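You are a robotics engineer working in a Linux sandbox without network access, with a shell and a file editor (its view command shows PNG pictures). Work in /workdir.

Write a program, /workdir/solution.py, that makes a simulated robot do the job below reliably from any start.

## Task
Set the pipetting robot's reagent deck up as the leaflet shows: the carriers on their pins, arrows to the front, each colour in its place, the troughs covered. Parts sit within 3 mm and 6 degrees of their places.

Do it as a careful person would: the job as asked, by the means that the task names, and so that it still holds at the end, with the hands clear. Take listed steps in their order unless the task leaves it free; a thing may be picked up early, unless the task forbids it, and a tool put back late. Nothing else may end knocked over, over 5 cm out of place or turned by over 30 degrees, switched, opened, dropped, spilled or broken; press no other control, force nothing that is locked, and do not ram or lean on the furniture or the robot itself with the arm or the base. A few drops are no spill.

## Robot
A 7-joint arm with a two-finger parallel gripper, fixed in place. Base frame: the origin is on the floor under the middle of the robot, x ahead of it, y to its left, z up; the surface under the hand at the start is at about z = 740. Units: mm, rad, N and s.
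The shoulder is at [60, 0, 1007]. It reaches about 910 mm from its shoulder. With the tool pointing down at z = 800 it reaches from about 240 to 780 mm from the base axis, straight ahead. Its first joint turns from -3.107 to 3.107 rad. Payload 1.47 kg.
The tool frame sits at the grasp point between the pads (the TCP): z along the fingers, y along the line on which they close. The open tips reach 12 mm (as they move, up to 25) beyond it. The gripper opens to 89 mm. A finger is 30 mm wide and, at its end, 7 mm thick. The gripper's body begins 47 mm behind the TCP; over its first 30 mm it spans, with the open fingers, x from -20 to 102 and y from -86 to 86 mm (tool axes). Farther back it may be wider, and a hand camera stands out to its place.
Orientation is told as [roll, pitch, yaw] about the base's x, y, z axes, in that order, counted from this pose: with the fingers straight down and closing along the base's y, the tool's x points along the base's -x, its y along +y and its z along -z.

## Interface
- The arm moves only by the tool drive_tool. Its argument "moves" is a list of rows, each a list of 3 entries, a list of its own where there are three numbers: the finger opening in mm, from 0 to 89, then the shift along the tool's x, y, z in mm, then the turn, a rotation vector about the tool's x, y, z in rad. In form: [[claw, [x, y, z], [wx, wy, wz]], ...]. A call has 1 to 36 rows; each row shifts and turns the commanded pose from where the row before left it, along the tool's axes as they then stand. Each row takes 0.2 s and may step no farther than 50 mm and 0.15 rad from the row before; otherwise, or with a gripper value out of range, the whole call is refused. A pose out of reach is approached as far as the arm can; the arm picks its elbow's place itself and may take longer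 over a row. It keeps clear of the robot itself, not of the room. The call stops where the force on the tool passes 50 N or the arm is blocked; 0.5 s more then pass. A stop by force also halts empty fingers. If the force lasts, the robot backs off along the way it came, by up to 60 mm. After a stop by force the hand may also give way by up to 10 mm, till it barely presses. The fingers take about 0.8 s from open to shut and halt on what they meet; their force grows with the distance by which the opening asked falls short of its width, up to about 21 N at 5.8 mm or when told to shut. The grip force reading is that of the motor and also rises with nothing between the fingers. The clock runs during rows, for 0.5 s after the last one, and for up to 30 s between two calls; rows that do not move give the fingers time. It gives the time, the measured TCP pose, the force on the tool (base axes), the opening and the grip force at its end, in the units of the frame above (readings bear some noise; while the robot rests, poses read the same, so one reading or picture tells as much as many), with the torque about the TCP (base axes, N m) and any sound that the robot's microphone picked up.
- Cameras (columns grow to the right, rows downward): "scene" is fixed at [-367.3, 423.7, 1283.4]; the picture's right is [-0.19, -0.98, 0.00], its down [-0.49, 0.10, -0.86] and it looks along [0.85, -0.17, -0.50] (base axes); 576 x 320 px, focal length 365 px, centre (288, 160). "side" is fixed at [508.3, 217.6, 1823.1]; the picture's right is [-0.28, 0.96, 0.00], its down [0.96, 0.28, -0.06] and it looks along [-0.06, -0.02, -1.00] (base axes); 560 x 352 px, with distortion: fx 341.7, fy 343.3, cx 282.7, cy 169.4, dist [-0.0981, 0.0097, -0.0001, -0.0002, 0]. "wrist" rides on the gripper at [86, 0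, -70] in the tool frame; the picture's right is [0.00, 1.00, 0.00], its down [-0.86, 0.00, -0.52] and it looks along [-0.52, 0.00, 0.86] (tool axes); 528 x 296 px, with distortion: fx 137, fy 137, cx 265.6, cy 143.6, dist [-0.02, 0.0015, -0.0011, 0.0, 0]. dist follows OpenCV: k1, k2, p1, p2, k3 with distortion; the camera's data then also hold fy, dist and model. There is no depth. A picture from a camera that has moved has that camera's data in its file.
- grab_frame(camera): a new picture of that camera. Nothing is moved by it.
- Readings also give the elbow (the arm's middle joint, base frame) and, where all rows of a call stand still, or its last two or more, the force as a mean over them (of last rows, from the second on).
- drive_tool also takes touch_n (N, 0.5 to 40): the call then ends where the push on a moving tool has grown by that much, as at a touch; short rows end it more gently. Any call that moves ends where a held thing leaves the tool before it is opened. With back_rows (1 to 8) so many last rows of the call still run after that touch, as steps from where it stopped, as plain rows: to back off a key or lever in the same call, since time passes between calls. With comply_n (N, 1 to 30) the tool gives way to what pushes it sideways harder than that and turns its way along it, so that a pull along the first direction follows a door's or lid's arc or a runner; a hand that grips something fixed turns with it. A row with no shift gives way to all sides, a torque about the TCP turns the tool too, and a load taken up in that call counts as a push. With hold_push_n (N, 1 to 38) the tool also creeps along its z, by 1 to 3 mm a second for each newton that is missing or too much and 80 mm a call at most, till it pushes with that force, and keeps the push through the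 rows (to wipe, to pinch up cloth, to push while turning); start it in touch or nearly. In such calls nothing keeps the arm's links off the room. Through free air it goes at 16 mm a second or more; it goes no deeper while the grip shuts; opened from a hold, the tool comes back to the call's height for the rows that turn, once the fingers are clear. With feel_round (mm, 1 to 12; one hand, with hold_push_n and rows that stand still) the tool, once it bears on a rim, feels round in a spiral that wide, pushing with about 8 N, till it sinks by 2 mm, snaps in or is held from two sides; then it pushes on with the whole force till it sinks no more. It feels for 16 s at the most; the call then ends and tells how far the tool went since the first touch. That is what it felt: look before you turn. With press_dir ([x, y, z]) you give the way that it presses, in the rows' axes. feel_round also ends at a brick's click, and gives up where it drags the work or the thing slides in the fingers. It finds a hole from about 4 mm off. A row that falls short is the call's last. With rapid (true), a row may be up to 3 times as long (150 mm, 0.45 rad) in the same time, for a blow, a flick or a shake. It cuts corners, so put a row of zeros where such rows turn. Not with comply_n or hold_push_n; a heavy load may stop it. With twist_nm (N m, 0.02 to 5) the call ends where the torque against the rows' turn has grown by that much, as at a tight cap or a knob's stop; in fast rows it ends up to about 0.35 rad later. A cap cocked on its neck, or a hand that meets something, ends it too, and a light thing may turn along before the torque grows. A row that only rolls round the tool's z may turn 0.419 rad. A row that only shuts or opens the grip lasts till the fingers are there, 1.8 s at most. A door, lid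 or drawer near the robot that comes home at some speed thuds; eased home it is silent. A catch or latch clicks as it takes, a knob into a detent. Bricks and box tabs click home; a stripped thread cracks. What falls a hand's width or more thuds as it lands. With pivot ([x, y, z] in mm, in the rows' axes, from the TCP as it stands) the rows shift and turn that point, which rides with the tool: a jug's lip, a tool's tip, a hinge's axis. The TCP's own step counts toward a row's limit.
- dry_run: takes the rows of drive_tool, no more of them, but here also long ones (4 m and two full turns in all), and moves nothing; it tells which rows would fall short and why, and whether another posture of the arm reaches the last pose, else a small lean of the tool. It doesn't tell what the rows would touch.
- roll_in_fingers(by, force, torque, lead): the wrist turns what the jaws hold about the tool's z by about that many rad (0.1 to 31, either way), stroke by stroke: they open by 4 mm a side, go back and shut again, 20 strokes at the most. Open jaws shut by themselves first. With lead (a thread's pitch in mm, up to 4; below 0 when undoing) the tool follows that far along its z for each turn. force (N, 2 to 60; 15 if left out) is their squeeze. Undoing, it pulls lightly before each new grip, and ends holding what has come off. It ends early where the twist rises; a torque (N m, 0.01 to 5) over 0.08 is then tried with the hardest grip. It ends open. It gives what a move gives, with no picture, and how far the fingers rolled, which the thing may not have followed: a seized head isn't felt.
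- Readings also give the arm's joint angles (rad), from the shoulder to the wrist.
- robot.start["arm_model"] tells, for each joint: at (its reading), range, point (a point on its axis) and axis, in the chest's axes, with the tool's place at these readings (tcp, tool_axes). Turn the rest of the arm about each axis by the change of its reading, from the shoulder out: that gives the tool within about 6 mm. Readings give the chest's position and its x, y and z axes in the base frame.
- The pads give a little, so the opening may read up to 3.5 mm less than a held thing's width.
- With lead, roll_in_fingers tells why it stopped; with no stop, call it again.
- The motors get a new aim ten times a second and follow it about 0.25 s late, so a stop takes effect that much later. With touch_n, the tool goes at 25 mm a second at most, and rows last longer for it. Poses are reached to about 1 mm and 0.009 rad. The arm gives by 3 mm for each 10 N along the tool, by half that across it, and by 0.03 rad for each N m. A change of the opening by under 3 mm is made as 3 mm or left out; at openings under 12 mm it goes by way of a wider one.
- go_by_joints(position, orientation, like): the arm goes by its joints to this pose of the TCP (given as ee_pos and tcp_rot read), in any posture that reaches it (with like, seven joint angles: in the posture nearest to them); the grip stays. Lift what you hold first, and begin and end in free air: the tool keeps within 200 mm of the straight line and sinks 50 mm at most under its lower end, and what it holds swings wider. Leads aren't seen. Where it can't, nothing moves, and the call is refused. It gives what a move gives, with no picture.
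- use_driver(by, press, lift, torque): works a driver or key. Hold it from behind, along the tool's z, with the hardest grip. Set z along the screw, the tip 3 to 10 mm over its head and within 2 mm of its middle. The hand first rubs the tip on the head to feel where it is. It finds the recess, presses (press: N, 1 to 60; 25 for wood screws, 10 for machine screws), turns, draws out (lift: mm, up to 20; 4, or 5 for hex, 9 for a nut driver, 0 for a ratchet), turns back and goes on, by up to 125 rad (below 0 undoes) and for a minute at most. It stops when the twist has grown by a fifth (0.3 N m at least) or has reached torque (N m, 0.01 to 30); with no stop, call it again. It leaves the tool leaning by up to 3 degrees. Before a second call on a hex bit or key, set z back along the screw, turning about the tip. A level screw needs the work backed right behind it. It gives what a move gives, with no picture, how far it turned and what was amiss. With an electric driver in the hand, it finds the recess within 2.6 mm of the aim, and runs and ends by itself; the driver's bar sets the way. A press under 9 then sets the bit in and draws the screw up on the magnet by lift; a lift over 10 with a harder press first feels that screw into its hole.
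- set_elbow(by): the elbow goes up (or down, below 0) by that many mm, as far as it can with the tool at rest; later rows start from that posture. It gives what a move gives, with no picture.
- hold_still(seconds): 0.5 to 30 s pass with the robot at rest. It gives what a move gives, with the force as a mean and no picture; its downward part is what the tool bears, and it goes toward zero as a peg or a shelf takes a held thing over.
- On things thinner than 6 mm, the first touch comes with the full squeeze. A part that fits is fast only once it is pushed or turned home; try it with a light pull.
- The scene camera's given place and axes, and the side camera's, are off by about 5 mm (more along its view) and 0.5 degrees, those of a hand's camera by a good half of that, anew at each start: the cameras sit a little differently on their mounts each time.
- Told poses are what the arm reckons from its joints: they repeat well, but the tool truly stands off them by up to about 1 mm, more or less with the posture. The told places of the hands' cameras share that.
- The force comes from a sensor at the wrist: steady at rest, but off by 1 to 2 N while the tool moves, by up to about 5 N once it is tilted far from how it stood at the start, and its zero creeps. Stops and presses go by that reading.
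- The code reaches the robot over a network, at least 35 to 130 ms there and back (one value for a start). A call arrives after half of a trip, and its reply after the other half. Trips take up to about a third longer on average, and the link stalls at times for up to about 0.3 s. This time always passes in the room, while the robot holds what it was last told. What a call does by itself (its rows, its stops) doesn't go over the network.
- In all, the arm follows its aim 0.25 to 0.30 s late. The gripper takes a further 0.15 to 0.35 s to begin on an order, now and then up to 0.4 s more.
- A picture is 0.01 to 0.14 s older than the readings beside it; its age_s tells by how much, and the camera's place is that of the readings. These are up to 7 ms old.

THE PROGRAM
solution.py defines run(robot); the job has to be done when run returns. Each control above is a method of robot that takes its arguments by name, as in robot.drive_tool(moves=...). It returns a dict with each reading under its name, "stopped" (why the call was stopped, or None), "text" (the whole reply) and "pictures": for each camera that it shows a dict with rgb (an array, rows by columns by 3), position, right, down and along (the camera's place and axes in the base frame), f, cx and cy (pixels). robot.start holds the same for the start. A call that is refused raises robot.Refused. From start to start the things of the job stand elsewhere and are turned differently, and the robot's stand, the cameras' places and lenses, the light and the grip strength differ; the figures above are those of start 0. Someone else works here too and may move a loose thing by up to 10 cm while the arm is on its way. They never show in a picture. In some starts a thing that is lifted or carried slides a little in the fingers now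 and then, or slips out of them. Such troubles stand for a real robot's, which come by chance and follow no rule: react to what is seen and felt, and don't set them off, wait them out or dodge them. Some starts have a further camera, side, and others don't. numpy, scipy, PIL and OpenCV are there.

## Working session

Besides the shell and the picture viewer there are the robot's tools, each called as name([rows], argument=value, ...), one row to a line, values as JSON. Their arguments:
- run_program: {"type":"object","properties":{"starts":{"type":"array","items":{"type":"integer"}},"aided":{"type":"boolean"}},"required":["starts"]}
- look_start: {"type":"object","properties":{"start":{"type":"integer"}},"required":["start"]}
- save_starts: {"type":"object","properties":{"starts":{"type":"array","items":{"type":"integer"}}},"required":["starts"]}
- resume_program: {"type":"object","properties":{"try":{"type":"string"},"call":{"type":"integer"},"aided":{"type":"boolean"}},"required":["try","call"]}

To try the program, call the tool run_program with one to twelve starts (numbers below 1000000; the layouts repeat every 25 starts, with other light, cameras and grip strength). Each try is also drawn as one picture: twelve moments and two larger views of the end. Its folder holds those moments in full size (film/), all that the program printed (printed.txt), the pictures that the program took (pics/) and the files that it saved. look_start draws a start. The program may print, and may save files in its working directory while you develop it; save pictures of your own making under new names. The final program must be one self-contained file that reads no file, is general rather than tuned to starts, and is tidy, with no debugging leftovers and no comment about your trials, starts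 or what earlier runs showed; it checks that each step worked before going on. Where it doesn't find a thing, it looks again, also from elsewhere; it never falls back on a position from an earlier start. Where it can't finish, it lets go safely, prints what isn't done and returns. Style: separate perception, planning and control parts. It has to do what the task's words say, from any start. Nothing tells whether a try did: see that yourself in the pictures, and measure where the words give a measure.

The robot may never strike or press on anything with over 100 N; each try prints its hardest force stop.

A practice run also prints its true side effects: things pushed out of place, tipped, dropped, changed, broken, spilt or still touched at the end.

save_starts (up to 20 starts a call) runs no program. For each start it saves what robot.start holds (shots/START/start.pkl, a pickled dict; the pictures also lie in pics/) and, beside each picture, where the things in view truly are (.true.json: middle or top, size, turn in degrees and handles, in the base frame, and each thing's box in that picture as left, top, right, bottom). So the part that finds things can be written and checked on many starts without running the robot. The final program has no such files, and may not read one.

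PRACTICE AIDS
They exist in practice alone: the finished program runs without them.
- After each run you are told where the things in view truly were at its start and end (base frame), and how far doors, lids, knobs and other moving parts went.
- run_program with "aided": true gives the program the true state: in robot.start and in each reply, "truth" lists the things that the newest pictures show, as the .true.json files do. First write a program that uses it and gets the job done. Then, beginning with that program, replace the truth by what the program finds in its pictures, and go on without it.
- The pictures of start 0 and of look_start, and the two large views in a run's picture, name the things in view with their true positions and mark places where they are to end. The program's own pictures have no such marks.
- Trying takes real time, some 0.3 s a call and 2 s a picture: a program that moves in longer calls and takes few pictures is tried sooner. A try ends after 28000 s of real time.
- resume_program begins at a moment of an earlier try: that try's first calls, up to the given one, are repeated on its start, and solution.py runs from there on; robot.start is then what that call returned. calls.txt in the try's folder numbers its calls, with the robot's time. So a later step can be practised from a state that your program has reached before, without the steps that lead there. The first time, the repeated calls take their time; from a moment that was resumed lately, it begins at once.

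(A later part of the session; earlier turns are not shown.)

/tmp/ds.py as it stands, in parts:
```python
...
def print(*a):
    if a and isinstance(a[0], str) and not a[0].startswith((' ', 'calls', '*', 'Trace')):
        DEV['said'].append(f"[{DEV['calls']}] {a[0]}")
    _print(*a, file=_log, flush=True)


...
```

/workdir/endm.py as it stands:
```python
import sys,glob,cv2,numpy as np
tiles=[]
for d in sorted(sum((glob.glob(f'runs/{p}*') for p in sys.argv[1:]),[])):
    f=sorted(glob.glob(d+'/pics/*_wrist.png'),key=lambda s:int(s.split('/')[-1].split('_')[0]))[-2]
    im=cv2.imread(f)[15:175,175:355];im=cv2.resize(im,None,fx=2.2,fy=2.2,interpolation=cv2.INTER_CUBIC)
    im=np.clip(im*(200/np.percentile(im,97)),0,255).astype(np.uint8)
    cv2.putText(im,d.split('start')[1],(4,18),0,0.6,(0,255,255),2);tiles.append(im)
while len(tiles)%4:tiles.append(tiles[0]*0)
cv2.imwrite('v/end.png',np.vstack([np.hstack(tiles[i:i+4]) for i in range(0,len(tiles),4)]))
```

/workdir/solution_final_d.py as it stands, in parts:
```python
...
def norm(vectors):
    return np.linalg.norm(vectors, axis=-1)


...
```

run_program(starts=[40000,40005,40007,40009,40010,40012,40013,40024])

```text
start 40000: the program ran to its end; ended at 898 s after 372 calls; force stops 0; side effects: none; picture: runs/039_start40000/film.png
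truly, at the start (base frame, mm): deck plate middle [421.0, 251.0, 761.0], turned -45.0 degrees; trough carrier middle [163.0, 509.0, 758.0], turned -45.0 degrees; vial carrier middle [236.0, 438.0, 758.0], turned -45.0 degrees; tip carrier middle [281.0, 391.0, 758.0], turned -45.0 degrees; reagent trough middle [583.0, 169.0, 768.0], turned -135.0 degrees; trough lid middle [643.0, -76.0, 759.0], turned 128.0 degrees; reagent trough middle [636.0, 134.0, 768.0], turned -45.0 degrees; trough lid middle [520.0, 95.0, 759.0], turned 40.0 degrees; dye vial middle [695.0, -22.0, 777.0], turned -32.0 degrees; dye vial middle [772.0, 217.0, 769.0], turned -48.0 degrees; dye vial middle [364.0, 110.0, 777.0], turned 63.0 degrees; dye vial middle [774.0, 13.0, 769.0], turned 172.0 degrees; pipette tip rack middle [733.0, 57.0, 771.0], turned 120.0 degrees; used tip cup middle [780.0, 130.0, 767.0], turned -152.0 degrees; deck kit board middle [410.0, 240.0, 752.0], turned -45.0 degrees; deck leaflet middle [638.0, 428.0, 873.0], turned -44.0 degrees
truly, at the end (base frame, mm): deck plate middle [421.0, 251.0, 761.0], turned -45.0 degrees; trough carrier middle [363.0, 309.0, 773.0], turned -45.0 degrees; vial carrier middle [421.0, 251.0, 773.0], turned -45.0 degrees; tip carrier middle [479.0, 193.0, 773.0], turned -45.0 degrees; reagent trough middle [339.0, 285.0, 788.0], turned -45.0 degrees; trough lid middle [339.0, 284.0, 812.0], turned 135.0 degrees; reagent trough middle [389.0, 334.0, 788.0], turned -45.0 degrees; trough lid middle [389.0, 334.0, 812.0], turned 135.0 degrees; dye vial middle [384.0, 213.0, 797.0], turned 21.0 degrees; dye vial middle [409.0, 238.0, 797.0], turned 112.0 degrees; dye vial middle [434.0, 264.0, 797.0], turned 87.0 degrees; dye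 vial middle [460.0, 289.0, 797.0], turned -107.0 degrees; pipette tip rack middle [456.0, 169.0, 791.0], turned 135.0 degrees; used tip cup middle [508.0, 221.0, 795.0], turned -154.0 degrees; deck kit board middle [410.0, 240.0, 752.0], turned -45.0 degrees; deck leaflet middle [638.0, 428.0, 873.0], turned -44.0 degrees
vial carrier: it slipped out of the fingers
The deck is set up.

start 40005: the program ran to its end; ended at 948 s after 405 calls; force stops 0; side effects: none; picture: runs/039_start40005/film.png
truly, at the start (base frame, mm): deck plate middle [375.0, 380.0, 761.0], turned -90.0 degrees; trough carrier middle [375.0, 745.0, 758.0], turned -90.0 degrees; vial carrier middle [375.0, 667.0, 758.0], turned -90.0 degrees; tip carrier middle [375.0, 578.0, 758.0], turned -90.0 degrees; reagent trough middle [460.0, 203.0, 768.0], turned -84.0 degrees; trough lid middle [451.0, -26.0, 759.0], turned -104.0 degrees; reagent trough middle [445.0, 145.0, 768.0], turned -90.0 degrees; trough lid middle [315.0, 23.0, 759.0], turned 83.0 degrees; dye vial middle [358.0, 221.0, 777.0], turned 29.0 degrees; dye vial middle [212.0, 363.0, 769.0], turned 173.0 degrees; dye vial middle [389.0, 0.0, 777.0], turned 139.0 degrees; dye vial middle [195.0, 161.0, 769.0], turned 110.0 degrees; pipette tip rack middle [562.0, 92.0, 763.0], turned -139.0 degrees; used tip cup middle [340.0, 81.0, 775.0], turned -156.0 degrees; deck leaflet middle [633.0, 375.0, 873.0], turned -87.0 degrees; deck kit board middle [360.0, 380.0, 752.0], turned -90.0 degrees
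truly, at the end (base frame, mm): deck plate middle [375.0, 380.0, 761.0], turned -90.0 degrees; trough carrier middle [375.0, 462.0, 773.0], turned -90.0 degrees; vial carrier middle [375.0, 380.0, 773.0], turned -90.0 degrees; tip carrier middle [375.0, 298.0, 773.0], turned -90.0 degrees; reagent trough middle [341.0, 463.0, 788.0], turned -90.0 degrees; trough lid middle [341.0, 464.0, 812.0], turned 90.0 degrees; reagent trough middle [411.0, 463.0, 788.0], turned -90.0 degrees; trough lid middle [411.0, 463.0, 812.0], turned 90.0 degrees; dye vial middle [322.0, 381.0, 797.0], turned 12.0 degrees; dye vial middle [357.0, 381.0, 797.0], turned 107.0 degrees; dye vial middle [394.0, 381.0, 797.0], turned 164.0 degrees; dye vial middle [430.0, 380.0, 797.0], turned 81.0 degrees; pipette tip rack middle [342.0, 299.0, 791.0], turned 90.0 degrees; used tip cup middle [416.0, 299.0, 795.0], turned -122.0 degrees; deck kit board middle [360.0, 380.0, 752.0], turned -90.0 degrees; deck leaflet middle [633.0, 375.0, 873.0], turned -87.0 degrees
tip carrier: it slipped out of the fingers
lid of the white trough: it is not between the fingers
The deck is set up.

start 40007: the program ran to its end; ended at 833 s after 361 calls; force stops 0; side effects: none; picture: runs/039_start40007/film.png
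truly, at the start (base frame, mm): deck plate middle [425.0, -70.0, 761.0], turned -90.0 degrees; trough carrier middle [425.0, 295.0, 758.0], turned -90.0 degrees; vial carrier middle [425.0, 217.0, 758.0], turned -90.0 degrees; tip carrier middle [425.0, 128.0, 758.0], turned -90.0 degrees; reagent trough middle [495.0, -245.0, 768.0], turned -90.0 degrees; trough lid middle [280.0, -180.0, 759.0], turned 20.0 degrees; reagent trough middle [506.0, -313.0, 768.0], turned 158.0 degrees; trough lid middle [659.0, -370.0, 751.0], turned 51.0 degrees; dye vial middle [430.0, -326.0, 777.0], turned -29.0 degrees; dye vial middle [430.0, -489.0, 769.0], turned -115.0 degrees; dye vial middle [252.0, -293.0, 769.0], turned 145.0 degrees; dye vial middle [534.0, -372.0, 777.0], turned -98.0 degrees; pipette tip rack middle [501.0, -495.0, 768.0], turned 66.0 degrees; used tip cup middle [372.0, -474.0, 775.0], turned 6.0 degrees; deck kit board middle [410.0, -70.0, 752.0], turned -90.0 degrees; deck leaflet middle [670.0, -99.0, 873.0], turned -90.0 degrees
truly, at the end (base frame, mm): deck plate middle [425.0, -70.0, 761.0], turned -90.0 degrees; trough carrier middle [425.0, 12.0, 773.0], turned -90.0 degrees; vial carrier middle [425.0, -70.0, 773.0], turned -90.0 degrees; tip carrier middle [425.0, -152.0, 773.0], turned -90.0 degrees; reagent trough middle [390.0, 12.0, 788.0], turned -90.0 degrees; trough lid middle [462.0, 12.0, 812.0], turned 90.0 degrees; reagent trough middle [461.0, 13.0, 788.0], turned -90.0 degrees; trough lid middle [389.0, 12.0, 812.0], turned -90.0 degrees; dye vial middle [372.0, -70.0, 797.0], turned -1.0 degrees; dye vial middle [408.0, -70.0, 797.0], turned -82.0 degrees; dye vial middle [444.0, -70.0, 797.0], turned -154.0 degrees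; dye vial middle [480.0, -70.0, 797.0], turned -58.0 degrees; pipette tip rack middle [392.0, -152.0, 791.0], turned -89.0 degrees; used tip cup middle [466.0, -152.0, 795.0], turned 48.0 degrees; deck kit board middle [410.0, -70.0, 752.0], turned -90.0 degrees; deck leaflet middle [670.0, -99.0, 873.0], turned -90.0 degrees
The deck is set up.

start 40009: the program ran to its end; ended at 902 s after 386 calls; force stops 0; side effects: none; picture: runs/039_start40009/film.png
truly, at the start (base frame, mm): deck plate middle [491.0, 251.0, 761.0], turned -45.0 degrees; trough carrier middle [248.0, 532.0, 758.0], turned -52.0 degrees; vial carrier middle [289.0, 454.0, 758.0], turned -45.0 degrees; tip carrier middle [368.0, 425.0, 758.0], turned -53.0 degrees; reagent trough middle [665.0, 177.0, 768.0], turned -45.0 degrees; trough lid middle [496.0, 16.0, 755.0], turned 53.0 degrees; reagent trough middle [707.0, 134.0, 768.0], turned -45.0 degrees; trough lid middle [664.0, -5.0, 759.0], turned 55.0 degrees; dye vial middle [706.0, -110.0, 777.0], turned 67.0 degrees; dye vial middle [801.0, 152.0, 769.0], turned -171.0 degrees; dye vial middle [646.0, -97.0, 777.0], turned 9.0 degrees; dye vial middle [557.0, -25.0, 777.0], turned -140.0 degrees; pipette tip rack middle [759.0, 98.0, 771.0], turned -108.0 degrees; used tip cup middle [793.0, 6.0, 775.0], turned -116.0 degrees; deck kit board middle [481.0, 240.0, 752.0], turned -45.0 degrees
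truly, at the end (base frame, mm): deck plate middle [491.0, 251.0, 761.0], turned -45.0 degrees; trough carrier middle [434.0, 309.0, 773.0], turned -45.0 degrees; vial carrier middle [492.0, 251.0, 773.0], turned -45.0 degrees; tip carrier middle [550.0, 193.0, 773.0], turned -45.0 degrees; reagent trough middle [409.0, 285.0, 788.0], turned -45.0 degrees; trough lid middle [458.0, 333.0, 812.0], turned -45.0 degrees; reagent trough middle [458.0, 333.0, 788.0], turned -45.0 degrees; trough lid middle [409.0, 286.0, 812.0], turned 135.0 degrees; dye vial middle [454.0, 213.0, 797.0], turned 102.0 degrees; dye vial middle [480.0, 239.0, 797.0], turned 73.0 degrees; dye vial middle [505.0, 264.0, 797.0], turned 64.0 degrees; dye vial middle [530.0, 290.0, 797.0], turned -93.0 degrees; pipette tip rack middle [526.0, 169.0, 791.0], turned -45.0 degrees; used tip cup middle [579.0, 221.0, 795.0], turned -98.0 degrees; deck kit board middle [481.0, 240.0, 752.0], turned -45.0 degrees; deck leaflet middle [681.0, 449.0, 873.0], turned -42.0 degrees
The deck is set up.

start 40010: the program ran to its end; ended at 857 s after 365 calls; force stops 0; side effects: none; picture: runs/039_start40010/film.png
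truly, at the start (base frame, mm): deck plate middle [385.0, 286.0, 761.0], turned -45.0 degrees; trough carrier middle [130.0, 567.0, 758.0], turned -51.0 degrees; vial carrier middle [182.0, 489.0, 758.0], turned -45.0 degrees; tip carrier middle [245.0, 426.0, 758.0], turned -45.0 degrees; reagent trough middle [552.0, 231.0, 768.0], turned -51.0 degrees; trough lid middle [716.0, 54.0, 759.0], turned -3.0 degrees; reagent trough middle [601.0, 170.0, 768.0], turned -45.0 degrees; trough lid middle [495.0, 144.0, 759.0], turned -150.0 degrees; dye vial middle [606.0, -47.0, 777.0], turned -23.0 degrees; dye vial middle [548.0, -76.0, 777.0], turned -91.0 degrees; dye vial middle [571.0, 79.0, 777.0], turned 153.0 degrees; dye vial middle [493.0, -67.0, 769.0], turned -59.0 degrees; pipette tip rack middle [739.0, 208.0, 763.0], turned -104.0 degrees; used tip cup middle [634.0, 18.0, 775.0], turned 141.0 degrees; deck kit board middle [375.0, 276.0, 752.0], turned -45.0 degrees; deck leaflet middle [574.0, 502.0, 873.0], turned -48.0 degrees
truly, at the end (base frame, mm): deck plate middle [385.0, 286.0, 761.0], turned -45.0 degrees; trough carrier middle [328.0, 345.0, 773.0], turned -45.0 degrees; vial carrier middle [386.0, 287.0, 773.0], turned -45.0 degrees; tip carrier middle [443.0, 228.0, 773.0], turned -45.0 degrees; reagent trough middle [303.0, 321.0, 788.0], turned -45.0 degrees; trough lid middle [303.0, 321.0, 812.0], turned -45.0 degrees; reagent trough middle [352.0, 370.0, 788.0], turned -45.0 degrees; trough lid middle [352.0, 371.0, 812.0], turned -45.0 degrees; dye vial middle [347.0, 249.0, 797.0], turned -14.0 degrees; dye vial middle [374.0, 274.0, 797.0], turned -31.0 degrees; dye vial middle [399.0, 299.0, 797.0], turned -175.0 degrees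; dye vial middle [425.0, 324.0, 797.0], turned -11.0 degrees; pipette tip rack middle [419.0, 204.0, 791.0], turned 134.0 degrees; used tip cup middle [472.0, 257.0, 795.0], turned 163.0 degrees; deck kit board middle [375.0, 276.0, 752.0], turned -45.0 degrees; deck leaflet middle [574.0, 502.0, 873.0], turned -48.0 degrees
vial carrier: things have moved
The deck is set up.

start 40012: the program ran to its end; ended at 904 s after 375 calls; force stops 0; side effects: none; picture: runs/039_start40012/film.png
truly, at the start (base frame, mm): deck plate middle [491.0, 322.0, 761.0], turned -45.0 degrees; trough carrier middle [230.0, 613.0, 758.0], turned 129.0 degrees; vial carrier middle [289.0, 525.0, 758.0], turned -45.0 degrees; tip carrier middle [351.0, 462.0, 758.0], turned -45.0 degrees; reagent trough middle [665.0, 247.0, 768.0], turned -45.0 degrees; trough lid middle [384.0, 208.0, 758.0], turned 135.0 degrees; reagent trough middle [723.0, 189.0, 768.0], turned 114.0 degrees; trough lid middle [703.0, 79.0, 759.0], turned -166.0 degrees; dye vial middle [844.0, 110.0, 777.0], turned -28.0 degrees; dye vial middle [489.0, 122.0, 777.0], turned -166.0 degrees; dye vial middle [795.0, 59.0, 777.0], turned 43.0 degrees; dye vial middle [614.0, -54.0, 769.0], turned 113.0 degrees; pipette tip rack middle [831.0, 186.0, 768.0], turned -6.0 degrees; used tip cup middle [756.0, -21.0, 771.0], turned -10.0 degrees; deck kit board middle [481.0, 311.0, 752.0], turned -45.0 degrees
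truly, at the end (base frame, mm): deck plate middle [491.0, 322.0, 761.0], turned -45.0 degrees; trough carrier middle [434.0, 380.0, 773.0], turned -45.0 degrees; vial carrier middle [492.0, 322.0, 773.0], turned -45.0 degrees; tip carrier middle [549.0, 264.0, 773.0], turned -45.0 degrees; reagent trough middle [410.0, 355.0, 788.0], turned -45.0 degrees; trough lid middle [460.0, 405.0, 812.0], turned 135.0 degrees; reagent trough middle [459.0, 404.0, 788.0], turned 135.0 degrees; trough lid middle [410.0, 355.0, 812.0], turned -45.0 degrees; dye vial middle [454.0, 284.0, 797.0], turned -5.0 degrees; dye vial middle [479.0, 309.0, 797.0], turned -141.0 degrees; dye vial middle [505.0, 334.0, 797.0], turned 81.0 degrees; dye vial middle [530.0, 359.0, 797.0], turned 169.0 degrees; pipette tip rack middle [526.0, 240.0, 791.0], turned 136.0 degrees; used tip cup middle [578.0, 293.0, 795.0], turned 25.0 degrees; deck kit board middle [481.0, 311.0, 752.0], turned -45.0 degrees; deck leaflet middle [686.0, 532.0, 873.0], turned -55.0 degrees
tip carrier: it slipped out of the fingers
The deck is set up.

start 40013: the program ran to its end; ended at 891 s after 386 calls; force stops 0; side effects: none; picture: runs/039_start40013/film.png
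truly, at the start (base frame, mm): deck plate middle [425.0, -170.0, 761.0], turned -90.0 degrees; trough carrier middle [425.0, 195.0, 758.0], turned -90.0 degrees; vial carrier middle [425.0, 117.0, 758.0], turned -90.0 degrees; tip carrier middle [464.0, 21.0, 758.0], turned -88.0 degrees; reagent trough middle [495.0, -345.0, 768.0], turned -90.0 degrees; trough lid middle [402.0, -371.0, 759.0], turned -22.0 degrees; reagent trough middle [497.0, -456.0, 768.0], turned 89.0 degrees; trough lid middle [418.0, -450.0, 759.0], turned -141.0 degrees; dye vial middle [501.0, -574.0, 777.0], turned -124.0 degrees; dye vial middle [254.0, -263.0, 769.0], turned -174.0 degrees; dye vial middle [311.0, -574.0, 777.0], turned -32.0 degrees; dye vial middle [247.0, -418.0, 769.0], turned -32.0 degrees; pipette tip rack middle [600.0, -540.0, 763.0], turned 64.0 degrees; used tip cup middle [371.0, -549.0, 775.0], turned -87.0 degrees; draining peg middle [311.0, -710.0, 793.0], turned -90.0 degrees; draining peg middle [359.0, -710.0, 793.0], turned -90.0 degrees
truly, at the end (base frame, mm): deck plate middle [425.0, -170.0, 761.0], turned -90.0 degrees; trough carrier middle [425.0, -88.0, 773.0], turned -90.0 degrees; vial carrier middle [425.0, -170.0, 773.0], turned -90.0 degrees; tip carrier middle [425.0, -252.0, 773.0], turned -90.0 degrees; reagent trough middle [390.0, -88.0, 788.0], turned -90.0 degrees; trough lid middle [390.0, -88.0, 812.0], turned 91.0 degrees; reagent trough middle [461.0, -88.0, 788.0], turned 90.0 degrees; trough lid middle [461.0, -88.0, 812.0], turned -90.0 degrees; dye vial middle [372.0, -170.0, 797.0], turned 33.0 degrees; dye vial middle [408.0, -170.0, 797.0], turned -116.0 degrees; dye vial middle [444.0, -170.0, 797.0], turned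 -38.0 degrees; dye vial middle [480.0, -170.0, 797.0], turned 36.0 degrees; pipette tip rack middle [392.0, -252.0, 791.0], turned 90.0 degrees; used tip cup middle [466.0, -252.0, 795.0], turned -52.0 degrees; deck kit board middle [410.0, -170.0, 752.0], turned -90.0 degrees; deck leaflet middle [711.0, -189.0, 873.0], turned -80.0 degrees
trough carrier: it slipped out of the fingers
trough carrier: it slipped out of the fingers
The deck is set up.

start 40024: the program ran to its end; ended at 833 s after 354 calls; force stops 0; side effects: none; picture: runs/039_start40024/film.png
truly, at the start (base frame, mm): deck plate middle [456.0, 216.0, 761.0], turned -45.0 degrees; trough carrier middle [177.0, 477.0, 758.0], turned -18.0 degrees; vial carrier middle [253.0, 419.0, 758.0], turned -45.0 degrees; tip carrier middle [316.0, 356.0, 758.0], turned -45.0 degrees; reagent trough middle [629.0, 141.0, 768.0], turned -45.0 degrees; trough lid middle [564.0, 76.0, 759.0], turned -45.0 degrees; reagent trough middle [659.0, 99.0, 768.0], turned -24.0 degrees; trough lid middle [439.0, 26.0, 759.0], turned -172.0 degrees; dye vial middle [585.0, -21.0, 777.0], turned -30.0 degrees; dye vial middle [699.0, 71.0, 777.0], turned -23.0 degrees; dye vial middle [804.0, 33.0, 777.0], turned -10.0 degrees; dye vial middle [729.0, 21.0, 777.0], turned 8.0 degrees; pipette tip rack middle [801.0, -31.0, 770.0], turned -132.0 degrees; used tip cup middle [626.0, -122.0, 775.0], turned -45.0 degrees; draining peg middle [757.0, -247.0, 793.0], turned -45.0 degrees; draining peg middle [791.0, -213.0, 793.0], turned -45.0 degrees
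truly, at the end (base frame, mm): deck plate middle [456.0, 216.0, 761.0], turned -45.0 degrees; trough carrier middle [398.0, 273.0, 773.0], turned -45.0 degrees; vial carrier middle [457.0, 216.0, 773.0], turned -45.0 degrees; tip carrier middle [515.0, 158.0, 773.0], turned -45.0 degrees; reagent trough middle [374.0, 248.0, 788.0], turned -45.0 degrees; trough lid middle [424.0, 298.0, 812.0], turned -45.0 degrees; reagent trough middle [423.0, 298.0, 788.0], turned -45.0 degrees; trough lid middle [374.0, 249.0, 812.0], turned 135.0 degrees; dye vial middle [419.0, 178.0, 797.0], turned 9.0 degrees; dye vial middle [444.0, 203.0, 797.0], turned 55.0 degrees; dye vial middle [470.0, 229.0, 797.0], turned -4.0 degrees; dye vial middle [495.0, 254.0, 797.0], turned 55.0 degrees; pipette tip rack middle [491.0, 133.0, 791.0], turned 135.0 degrees; used tip cup middle [544.0, 186.0, 795.0], turned -16.0 degrees; deck kit board middle [446.0, 205.0, 752.0], turned -45.0 degrees; deck leaflet middle [649.0, 396.0, 873.0], turned -44.0 degrees
The deck is set up.
```

run_program(starts=[40014,40015,40011,40016,40018,40021,40022,40003])

```text
start 40014: the program ran to its end; ended at 833 s after 350 calls; force stops 0; side effects: none; picture: runs/040_start40014/film.png
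truly, at the start (base frame, mm): deck plate middle [491.0, 180.0, 761.0], turned -45.0 degrees; trough carrier middle [233.0, 438.0, 758.0], turned -45.0 degrees; vial carrier middle [289.0, 383.0, 758.0], turned -45.0 degrees; tip carrier middle [373.0, 337.0, 758.0], turned 122.0 degrees; reagent trough middle [665.0, 106.0, 768.0], turned -45.0 degrees; trough lid middle [672.0, -35.0, 759.0], turned 165.0 degrees; reagent trough middle [707.0, 64.0, 768.0], turned -45.0 degrees; trough lid middle [434.0, 30.0, 759.0], turned -161.0 degrees; dye vial middle [562.0, -6.0, 777.0], turned -13.0 degrees; dye vial middle [793.0, -88.0, 777.0], turned -46.0 degrees; dye vial middle [698.0, -98.0, 777.0], turned 140.0 degrees; dye vial middle [472.0, -57.0, 769.0], turned -74.0 degrees; pipette tip rack middle [817.0, 104.0, 763.0], turned -141.0 degrees; used tip cup middle [677.0, -139.0, 775.0], turned 135.0 degrees; deck kit board middle [481.0, 170.0, 752.0], turned -45.0 degrees
truly, at the end (base frame, mm): deck plate middle [491.0, 180.0, 761.0], turned -45.0 degrees; trough carrier middle [434.0, 239.0, 773.0], turned -45.0 degrees; vial carrier middle [492.0, 181.0, 773.0], turned -45.0 degrees; tip carrier middle [550.0, 122.0, 773.0], turned -45.0 degrees; reagent trough middle [409.0, 214.0, 788.0], turned -45.0 degrees; trough lid middle [459.0, 264.0, 812.0], turned 135.0 degrees; reagent trough middle [459.0, 264.0, 788.0], turned -45.0 degrees; trough lid middle [409.0, 214.0, 812.0], turned -45.0 degrees; dye vial middle [454.0, 142.0, 797.0], turned 10.0 degrees; dye vial middle [480.0, 168.0, 797.0], turned 6.0 degrees; dye vial middle [505.0, 194.0, 797.0], turned 144.0 degrees; dye vial middle [530.0, 219.0, 797.0], turned -26.0 degrees; pipette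 tip rack middle [526.0, 98.0, 791.0], turned 135.0 degrees; used tip cup middle [579.0, 151.0, 795.0], turned 159.0 degrees; deck kit board middle [481.0, 170.0, 752.0], turned -45.0 degrees; deck leaflet middle [676.0, 394.0, 873.0], turned -44.0 degrees
The deck is set up.

start 40015: the program ran to its end; ended at 848 s after 346 calls; force stops 0; side effects: none; picture: runs/040_start40015/film.png
truly, at the start (base frame, mm): deck plate middle [456.0, 216.0, 761.0], turned -45.0 degrees; trough carrier middle [212.0, 529.0, 758.0], turned 144.0 degrees; vial carrier middle [253.0, 419.0, 758.0], turned -45.0 degrees; tip carrier middle [316.0, 356.0, 758.0], turned -45.0 degrees; reagent trough middle [629.0, 141.0, 768.0], turned -45.0 degrees; trough lid middle [784.0, -22.0, 759.0], turned 15.0 degrees; reagent trough middle [734.0, 59.0, 768.0], turned 32.0 degrees; trough lid middle [791.0, 114.0, 751.0], turned 57.0 degrees; dye vial middle [782.0, 201.0, 769.0], turned -44.0 degrees; dye vial middle [735.0, 173.0, 769.0], turned -101.0 degrees; dye vial middle [380.0, 99.0, 777.0], turned 154.0 degrees; dye vial middle [532.0, -111.0, 769.0], turned -154.0 degrees; pipette tip rack middle [732.0, -83.0, 771.0], turned -112.0 degrees; used tip cup middle [615.0, -38.0, 775.0], turned -111.0 degrees; draining peg middle [757.0, -247.0, 793.0], turned -45.0 degrees; draining peg middle [791.0, -213.0, 793.0], turned -45.0 degrees
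truly, at the end (base frame, mm): deck plate middle [456.0, 216.0, 761.0], turned -45.0 degrees; trough carrier middle [399.0, 274.0, 773.0], turned -45.0 degrees; vial carrier middle [457.0, 216.0, 773.0], turned -45.0 degrees; tip carrier middle [514.0, 158.0, 773.0], turned -45.0 degrees; reagent trough middle [374.0, 249.0, 788.0], turned -45.0 degrees; trough lid middle [424.0, 299.0, 812.0], turned 135.0 degrees; reagent trough middle [424.0, 299.0, 788.0], turned 135.0 degrees; trough lid middle [375.0, 249.0, 812.0], turned -45.0 degrees; dye vial middle [419.0, 178.0, 797.0], turned -27.0 degrees; dye vial middle [444.0, 203.0, 797.0], turned -100.0 degrees; dye vial middle [470.0, 228.0, 797.0], turned 174.0 degrees; dye vial middle [495.0, 254.0, 797.0], turned -94.0 degrees; pipette tip rack middle [490.0, 134.0, 791.0], turned -45.0 degrees; used tip cup middle [543.0, 186.0, 795.0], turned -96.0 degrees; deck kit board middle [445.0, 205.0, 752.0], turned -45.0 degrees; deck leaflet middle [639.0, 430.0, 873.0], turned -51.0 degrees
The deck is set up.

start 40011: the program ran to its end; ended at 840 s after 353 calls; force stops 0; side effects: none; picture: runs/040_start40011/film.png
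truly, at the start (base frame, mm): deck plate middle [456.0, 286.0, 761.0], turned -45.0 degrees; trough carrier middle [198.0, 544.0, 758.0], turned -45.0 degrees; vial carrier middle [253.0, 489.0, 758.0], turned -45.0 degrees; tip carrier middle [353.0, 424.0, 758.0], turned -42.0 degrees; reagent trough middle [629.0, 212.0, 768.0], turned -45.0 degrees; trough lid middle [556.0, 103.0, 759.0], turned 147.0 degrees; reagent trough middle [672.0, 170.0, 768.0], turned -45.0 degrees; trough lid middle [621.0, 76.0, 759.0], turned -42.0 degrees; dye vial middle [388.0, 173.0, 777.0], turned 175.0 degrees; dye vial middle [689.0, -8.0, 777.0], turned 4.0 degrees; dye vial middle [874.0, 173.0, 769.0], turned -40.0 degrees; dye vial middle [754.0, 93.0, 777.0], turned -110.0 degrees; pipette tip rack middle [624.0, -74.0, 771.0], turned -15.0 degrees; used tip cup middle [538.0, -36.0, 770.0], turned 123.0 degrees; deck kit board middle [445.0, 276.0, 752.0], turned -45.0 degrees; deck leaflet middle [622.0, 462.0, 873.0], turned -43.0 degrees
truly, at the end (base frame, mm): deck plate middle [456.0, 286.0, 761.0], turned -45.0 degrees; trough carrier middle [398.0, 345.0, 773.0], turned -45.0 degrees; vial carrier middle [457.0, 287.0, 773.0], turned -45.0 degrees; tip carrier middle [514.0, 229.0, 773.0], turned -45.0 degrees; reagent trough middle [374.0, 321.0, 788.0], turned 135.0 degrees; trough lid middle [424.0, 370.0, 812.0], turned 135.0 degrees; reagent trough middle [424.0, 370.0, 788.0], turned -45.0 degrees; trough lid middle [374.0, 320.0, 812.0], turned -45.0 degrees; dye vial middle [419.0, 248.0, 797.0], turned -178.0 degrees; dye vial middle [444.0, 274.0, 797.0], turned 56.0 degrees; dye vial middle [470.0, 299.0, 797.0], turned -154.0 degrees;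 dye vial middle [495.0, 325.0, 797.0], turned -61.0 degrees; pipette tip rack middle [491.0, 205.0, 791.0], turned -45.0 degrees; used tip cup middle [543.0, 258.0, 795.0], turned -178.0 degrees; deck kit board middle [446.0, 276.0, 752.0], turned -45.0 degrees; deck leaflet middle [622.0, 462.0, 873.0], turned -43.0 degrees
The deck is set up.

start 40016: the program ran to its end; ended at 888 s after 371 calls; force stops 0; side effects: none; picture: runs/040_start40016/film.png
truly, at the start (base frame, mm): deck plate middle [491.0, 251.0, 761.0], turned -45.0 degrees; trough carrier middle [233.0, 509.0, 758.0], turned -45.0 degrees; vial carrier middle [289.0, 454.0, 758.0], turned -45.0 degrees; tip carrier middle [351.0, 391.0, 758.0], turned -45.0 degrees; reagent trough middle [665.0, 177.0, 768.0], turned -45.0 degrees; trough lid middle [658.0, 46.0, 759.0], turned -176.0 degrees; reagent trough middle [707.0, 134.0, 768.0], turned -45.0 degrees; trough lid middle [724.0, -110.0, 757.0], turned -88.0 degrees; dye vial middle [433.0, 63.0, 769.0], turned -134.0 degrees; dye vial middle [885.0, 115.0, 769.0], turned -79.0 degrees; dye vial middle [626.0, -93.0, 777.0], turned -2.0 degrees; dye vial middle [675.0, -30.0, 777.0], turned -30.0 degrees; pipette tip rack middle [764.0, -53.0, 771.0], turned 48.0 degrees; used tip cup middle [855.0, 7.0, 771.0], turned -117.0 degrees; deck kit board middle [481.0, 240.0, 752.0], turned -45.0 degrees
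truly, at the end (base frame, mm): deck plate middle [491.0, 251.0, 761.0], turned -45.0 degrees; trough carrier middle [434.0, 309.0, 773.0], turned -45.0 degrees; vial carrier middle [492.0, 251.0, 773.0], turned -45.0 degrees; tip carrier middle [550.0, 193.0, 773.0], turned -45.0 degrees; reagent trough middle [410.0, 285.0, 788.0], turned -45.0 degrees; trough lid middle [410.0, 285.0, 812.0], turned 135.0 degrees; reagent trough middle [458.0, 334.0, 788.0], turned -45.0 degrees; trough lid middle [458.0, 335.0, 812.0], turned 135.0 degrees; dye vial middle [454.0, 214.0, 797.0], turned -117.0 degrees; dye vial middle [479.0, 239.0, 797.0], turned 173.0 degrees; dye vial middle [505.0, 264.0, 797.0], turned 45.0 degrees; dye vial middle [530.0, 290.0, 797.0], turned 10.0 degrees; pipette tip rack middle [526.0, 168.0, 791.0], turned 135.0 degrees; used tip cup middle [579.0, 221.0, 795.0], turned -52.0 degrees; deck kit board middle [481.0, 240.0, 752.0], turned -45.0 degrees; deck leaflet middle [686.0, 460.0, 873.0], turned -36.0 degrees
tip carrier: it slipped out of the fingers
The deck is set up.

start 40018: the program ran to its end; ended at 837 s after 368 calls; force stops 0; side effects: none; picture: runs/040_start40018/film.png
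truly, at the start (base frame, mm): deck plate middle [425.0, -170.0, 761.0], turned -90.0 degrees; trough carrier middle [425.0, 195.0, 758.0], turned -90.0 degrees; vial carrier middle [425.0, 117.0, 758.0], turned -90.0 degrees; tip carrier middle [425.0, 28.0, 758.0], turned -90.0 degrees; reagent trough middle [495.0, -345.0, 768.0], turned -90.0 degrees; trough lid middle [487.0, -587.0, 758.0], turned -159.0 degrees; reagent trough middle [495.0, -405.0, 768.0], turned -90.0 degrees; trough lid middle [380.0, -593.0, 757.0], turned 178.0 degrees; dye vial middle [256.0, -312.0, 769.0], turned -168.0 degrees; dye vial middle [416.0, -330.0, 777.0], turned -81.0 degrees; dye vial middle [278.0, -498.0, 777.0], turned 35.0 degrees; dye vial middle [489.0, -516.0, 777.0], turned -119.0 degrees; pipette tip rack middle [612.0, -539.0, 763.0], turned 93.0 degrees; used tip cup middle [284.0, -572.0, 775.0], turned 108.0 degrees; deck leaflet middle [679.0, -201.0, 873.0], turned -96.0 degrees; deck kit board middle [410.0, -170.0, 752.0], turned -90.0 degrees
truly, at the end (base frame, mm): deck plate middle [425.0, -170.0, 761.0], turned -90.0 degrees; trough carrier middle [425.0, -88.0, 773.0], turned -90.0 degrees; vial carrier middle [425.0, -170.0, 773.0], turned -90.0 degrees; tip carrier middle [425.0, -252.0, 773.0], turned -90.0 degrees; reagent trough middle [391.0, -88.0, 788.0], turned 90.0 degrees; trough lid middle [391.0, -88.0, 812.0], turned -90.0 degrees; reagent trough middle [461.0, -88.0, 788.0], turned 90.0 degrees; trough lid middle [461.0, -89.0, 812.0], turned 90.0 degrees; dye vial middle [372.0, -171.0, 797.0], turned -141.0 degrees; dye vial middle [408.0, -170.0, 797.0], turned -11.0 degrees; dye vial middle [443.0, -171.0, 797.0], turned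 95.0 degrees; dye vial middle [479.0, -170.0, 797.0], turned -67.0 degrees; pipette tip rack middle [391.0, -252.0, 791.0], turned -90.0 degrees; used tip cup middle [465.0, -253.0, 795.0], turned 144.0 degrees; deck kit board middle [410.0, -170.0, 752.0], turned -90.0 degrees; deck leaflet middle [679.0, -201.0, 873.0], turned -96.0 degrees
The deck is set up.

start 40021: the program ran to its end; ended at 963 s after 399 calls; force stops 0; side effects: none; picture: runs/040_start40021/film.png
truly, at the start (base frame, mm): deck plate middle [425.0, -120.0, 761.0], turned -90.0 degrees; trough carrier middle [463.0, 272.0, 758.0], turned 116.0 degrees; vial carrier middle [425.0, 167.0, 758.0], turned -90.0 degrees; tip carrier middle [425.0, 78.0, 758.0], turned -90.0 degrees; reagent trough middle [495.0, -295.0, 768.0], turned -90.0 degrees; trough lid middle [370.0, -385.0, 759.0], turned 75.0 degrees; reagent trough middle [495.0, -355.0, 768.0], turned -90.0 degrees; trough lid middle [563.0, -420.0, 755.0], turned 160.0 degrees; dye vial middle [409.0, -337.0, 777.0], turned -115.0 degrees; dye vial middle [266.0, -478.0, 769.0], turned 29.0 degrees; dye vial middle [404.0, -559.0, 749.0], turned 180.0 degrees; dye vial middle [252.0, -239.0, 769.0], turned -162.0 degrees; pipette tip rack middle [516.0, -503.0, 771.0], turned -84.0 degrees; used tip cup middle [398.0, -481.0, 775.0], turned -165.0 degrees; deck kit board middle [410.0, -120.0, 752.0], turned -90.0 degrees; deck leaflet middle [697.0, -129.0, 873.0], turned -93.0 degrees
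truly, at the end (base frame, mm): deck plate middle [425.0, -120.0, 761.0], turned -90.0 degrees; trough carrier middle [425.0, -38.0, 773.0], turned -90.0 degrees; vial carrier middle [426.0, -120.0, 773.0], turned -90.0 degrees; tip carrier middle [426.0, -202.0, 773.0], turned -90.0 degrees; reagent trough middle [391.0, -39.0, 788.0], turned -90.0 degrees; trough lid middle [461.0, -38.0, 812.0], turned 90.0 degrees; reagent trough middle [461.0, -38.0, 788.0], turned -90.0 degrees; trough lid middle [391.0, -39.0, 812.0], turned -90.0 degrees; dye vial middle [372.0, -120.0, 797.0], turned -88.0 degrees; dye vial middle [408.0, -120.0, 797.0], turned 87.0 degrees; dye vial middle [444.0, -119.0, 797.0], turned 54.0 degrees; dye vial middle [480.0, -120.0, 797.0], turned -122.0 degrees; pipette tip rack middle [392.0, -202.0, 791.0], turned -90.0 degrees; used tip cup middle [466.0, -202.0, 795.0], turned -136.0 degrees; deck kit board middle [410.0, -120.0, 752.0], turned -90.0 degrees; deck leaflet middle [697.0, -129.0, 873.0], turned -93.0 degrees
The deck is set up.

start 40022: the program ran to its end; ended at 886 s after 370 calls; force stops 0; side effects: none; picture: runs/040_start40022/film.png
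truly, at the start (base frame, mm): deck plate middle [425.0, -70.0, 761.0], turned -90.0 degrees; trough carrier middle [425.0, 295.0, 758.0], turned -90.0 degrees; vial carrier middle [425.0, 217.0, 758.0], turned -90.0 degrees; tip carrier middle [425.0, 128.0, 758.0], turned -90.0 degrees; reagent trough middle [495.0, -245.0, 768.0], turned -90.0 degrees; trough lid middle [452.0, -466.0, 759.0], turned -179.0 degrees; reagent trough middle [503.0, -382.0, 768.0], turned -84.0 degrees; trough lid middle [379.0, -330.0, 759.0], turned -31.0 degrees; dye vial middle [323.0, -435.0, 777.0], turned 74.0 degrees; dye vial middle [251.0, -186.0, 769.0], turned -43.0 degrees; dye vial middle [283.0, -342.0, 777.0], turned -10.0 degrees; dye vial middle [252.0, -145.0, 769.0], turned 119.0 degrees; pipette tip rack middle [640.0, -368.0, 763.0], turned -148.0 degrees; used tip cup middle [531.0, -470.0, 775.0], turned 109.0 degrees; draining peg middle [359.0, -610.0, 793.0], turned -90.0 degrees; draining peg middle [311.0, -610.0, 793.0], turned -90.0 degrees
truly, at the end (base frame, mm): deck plate middle [425.0, -70.0, 761.0], turned -90.0 degrees; trough carrier middle [425.0, 12.0, 773.0], turned -90.0 degrees; vial carrier middle [425.0, -70.0, 773.0], turned -90.0 degrees; tip carrier middle [425.0, -151.0, 773.0], turned -90.0 degrees; reagent trough middle [391.0, 12.0, 788.0], turned 90.0 degrees; trough lid middle [390.0, 13.0, 812.0], turned 90.0 degrees; reagent trough middle [461.0, 11.0, 788.0], turned -90.0 degrees; trough lid middle [462.0, 12.0, 812.0], turned 90.0 degrees; dye vial middle [372.0, -70.0, 797.0], turned 95.0 degrees; dye vial middle [408.0, -70.0, 797.0], turned 20.0 degrees; dye vial middle [444.0, -70.0, 797.0], turned 46.0 degrees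; dye vial middle [480.0, -70.0, 797.0], turned 136.0 degrees; pipette tip rack middle [391.0, -151.0, 791.0], turned -89.0 degrees; used tip cup middle [465.0, -152.0, 795.0], turned 137.0 degrees; deck kit board middle [410.0, -70.0, 752.0], turned -90.0 degrees; deck leaflet middle [686.0, -85.0, 873.0], turned -93.0 degrees
trough carrier: it slipped out of the fingers
The deck is set up.

start 40003: the program ran to its end; ended at 786 s after 350 calls; force stops 0; side effects: none; picture: runs/040_start40003/film.png
truly, at the start (base frame, mm): deck plate middle [409.0, 384.0, 761.0], turned -46.0 degrees; trough carrier middle [157.0, 647.0, 758.0], turned -46.0 degrees; vial carrier middle [211.0, 591.0, 758.0], turned -46.0 degrees; tip carrier middle [272.0, 527.0, 758.0], turned -46.0 degrees; reagent trough middle [581.0, 306.0, 768.0], turned -46.0 degrees; trough lid middle [709.0, 104.0, 759.0], turned -18.0 degrees; reagent trough middle [623.0, 263.0, 768.0], turned -46.0 degrees; trough lid middle [753.0, 168.0, 759.0], turned 29.0 degrees; dye vial middle [340.0, 254.0, 777.0], turned 88.0 degrees; dye vial middle [747.0, 298.0, 769.0], turned 143.0 degrees; dye vial middle [537.0, 202.0, 777.0], turned -72.0 degrees; dye vial middle [392.0, 220.0, 777.0], turned -88.0 degrees; pipette tip rack middle [643.0, 54.0, 771.0], turned 129.0 degrees; used tip cup middle [603.0, 187.0, 775.0], turned -40.0 degrees; deck kit board middle [399.0, 373.0, 752.0], turned -46.0 degrees; deck leaflet middle [593.0, 575.0, 873.0], turned -44.0 degrees
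truly, at the end (base frame, mm): deck plate middle [409.0, 384.0, 761.0], turned -46.0 degrees; trough carrier middle [353.0, 443.0, 773.0], turned -46.0 degrees; vial carrier middle [410.0, 384.0, 773.0], turned -46.0 degrees; tip carrier middle [467.0, 325.0, 773.0], turned -46.0 degrees; reagent trough middle [328.0, 419.0, 788.0], turned -46.0 degrees; trough lid middle [379.0, 468.0, 812.0], turned -46.0 degrees; reagent trough middle [379.0, 468.0, 788.0], turned -46.0 degrees; trough lid middle [328.0, 419.0, 812.0], turned 134.0 degrees; dye vial middle [371.0, 347.0, 797.0], turned 138.0 degrees; dye vial middle [397.0, 372.0, 797.0], turned 166.0 degrees; dye vial middle [423.0, 397.0, 797.0], turned -42.0 degrees; dye vial middle [449.0, 422.0, 797.0], turned -82.0 degrees; pipette tip rack middle [443.0, 301.0, 791.0], turned 134.0 degrees; used tip cup middle [496.0, 353.0, 795.0], turned -15.0 degrees; deck kit board middle [399.0, 373.0, 752.0], turned -46.0 degrees; deck leaflet middle [593.0, 575.0, 873.0], turned -44.0 degrees
The deck is set up.
```

```bash
cd /workdir && python3 - <<'E'
import numpy as np
D={40000:((421,251),-45,"363 309 421 251 479 193 339 285 339 284 389 334 389 334 384 213 409 238 434 264 460 289 456 169 508 221"),
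40005:((375,380),-90,"375 462 375 380 375 298 341 463 341 464 411 463 411 463 322 381 357 381 394 381 430 380 342 299 416 299"),
40007:((425,-70),-90,"425 12 425 -70 425 -152 390 12 462 12 461 13 389 12 372 -70 408 -70 444 -70 480 -70 392 -152 466 -152"),
40009:((491,251),-45,"434 309 492 251 550 193 409 285 458 333 458 333 409 286 454 213 480 239 505 264 530 290 526 169 579 221"),
40010:((385,286),-45,"328 345 386 287 443 228 303 321 303 321 352 370 352 371 347 249 374 274 399 299 425 324 419 204 472 257"),
40012:((491,322),-45,"434 380 492 322 549 264 410 355 460 405 459 404 410 355 454 284 479 309 505 334 530 359 526 240 578 293"),
40013:((425,-170),-90,"425 -88 425 -170 425 -252 390 -88 390 -88 461 -88 461 -88 372 -170 408 -170 444 -170 480 -170 392 -252 466 -252"),
40024:((456,216),-45,"398 273 457 216 515 158 374 248 424 298 423 298 374 249 419 178 444 203 470 229 495 254 491 133 544 186"),
40014:((491,180),-45,"434 239 492 181 550 122 409 214 459 264 459 264 409 214 454 142 480 168 505 194 530 219 526 98 579 151"),
40015:((456,216),-45,"399 274 457 216 514 158 374 249 424 299 424 299 375 249 419 178 444 203 470 228 495 254 490 134 543 186"),
40011:((456,286),-45,"398 345 457 287 514 229 374 321 424 370 424 370 374 320 419 248 444 274 470 299 495 325 491 205 543 258"),
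40016:((491,251),-45,"434 309 492 251 550 193 410 285 410 285 458 334 458 335 454 214 479 239 505 264 530 290 526 168 579 221"),
40018:((425,-170),-90,"425 -88 425 -170 425 -252 391 -88 391 -88 461 -88 461 -89 372 -171 408 -170 443 -171 479 -170 391 -252 465 -253"),
40021:((425,-120),-90,"425 -38 426 -120 426 -202 391 -39 461 -38 461 -38 391 -39 372 -120 408 -120 444 -119 480 -120 392 -202 466 -202"),
40022:((425,-70),-90,"425 12 425 -70 425 -151 391 12 390 13 461 11 462 12 372 -70 408 -70 444 -70 480 -70 391 -151 465 -152"),
40003:((409,384),-46,"353 443 410 384 467 325 328 419 379 468 379 468 328 419 371 347 397 372 423 397 449 422 443 301 496 353")}
N=[[(-82,0)],[(0,0)],[(82,0)],[(-82,-35)],[(-82,-35),(-82,35)],[(-82,35)],[(-82,-35),(-82,35)],[(0,-54)],[(0,-18)],[(0,18)],[(0,54)],[(82,-34)],[(82,40)]]
for k,(c,a,s) in D.items():
    a=np.radians(a);R=np.array([[np.cos(a),-np.sin(a)],[np.sin(a),np.cos(a)]]);P=(np.array(s.split(),float).reshape(-1,2)-c)@R
    print(k,round(max(np.linalg.norm(p-np.array(n),axis=1).min() for p,n in zip(P,N)),1),end='; ')
E
python3 endm.py 039 && cp v/end.png v/end039.png && python3 endm.py 040 && python3 -c "
import cv2,numpy as np
cv2.imwrite('v/end_both.png',np.vstack([cv2.imread('v/end039.png'),cv2.imread('v/end.png')]))"
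cmp solution.py solution_final_d.py && cmp solution.py runs/040_start40003/solution.py && echo identical; grep -nE "open\(|note\(|truth|pickle|import " solution.py; cat runs/039_*/printed.txt runs/040_*/printed.txt | sort | uniq -c
```

```text
40000 1.3; 40005 2.2; 40007 2.0; 40009 1.9; 40010 2.3; 40012 2.3; 40013 1.0; 40024 1.8; 40014 1.9; 40015 1.7; 40011 1.9; 40016 1.9; 40018 1.4; 40021 1.4; 40022 2.0; 40003 1.9; identical
11:import copy
12:import itertools
13:from dataclasses import dataclass
14:from functools import cache, cached_property
16:import cv2
17:import numpy as np
18:from scipy.spatial.transform import Rotation
590:    def is_open(self):
     16 The deck is set up.
      1 lid of the white trough: it is not between the fingers
      3 tip carrier: it slipped out of the fingers
      3 trough carrier: it slipped out of the fingers
      1 vial carrier: it slipped out of the fingers
      1 vial carrier: things have moved
```

View /workdir/v/end_both.png

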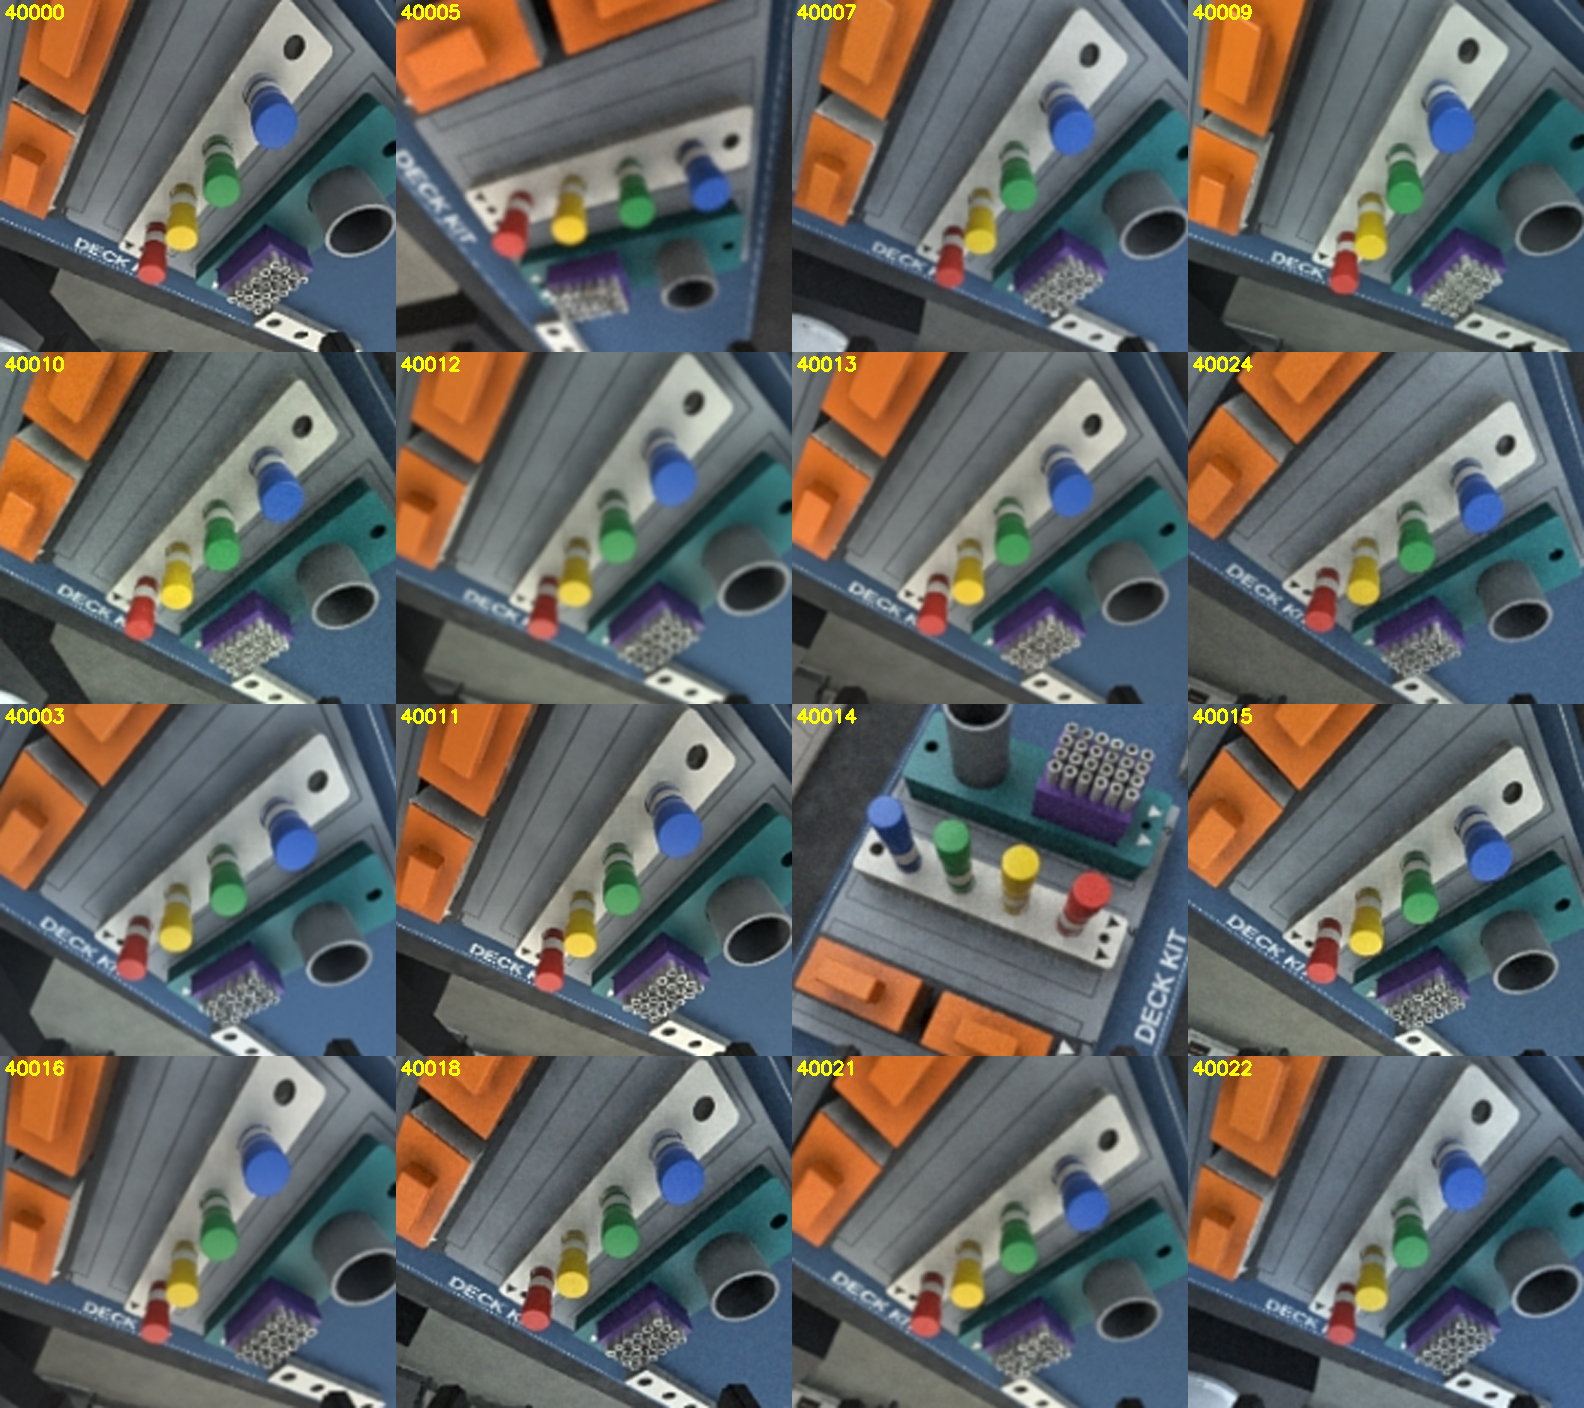

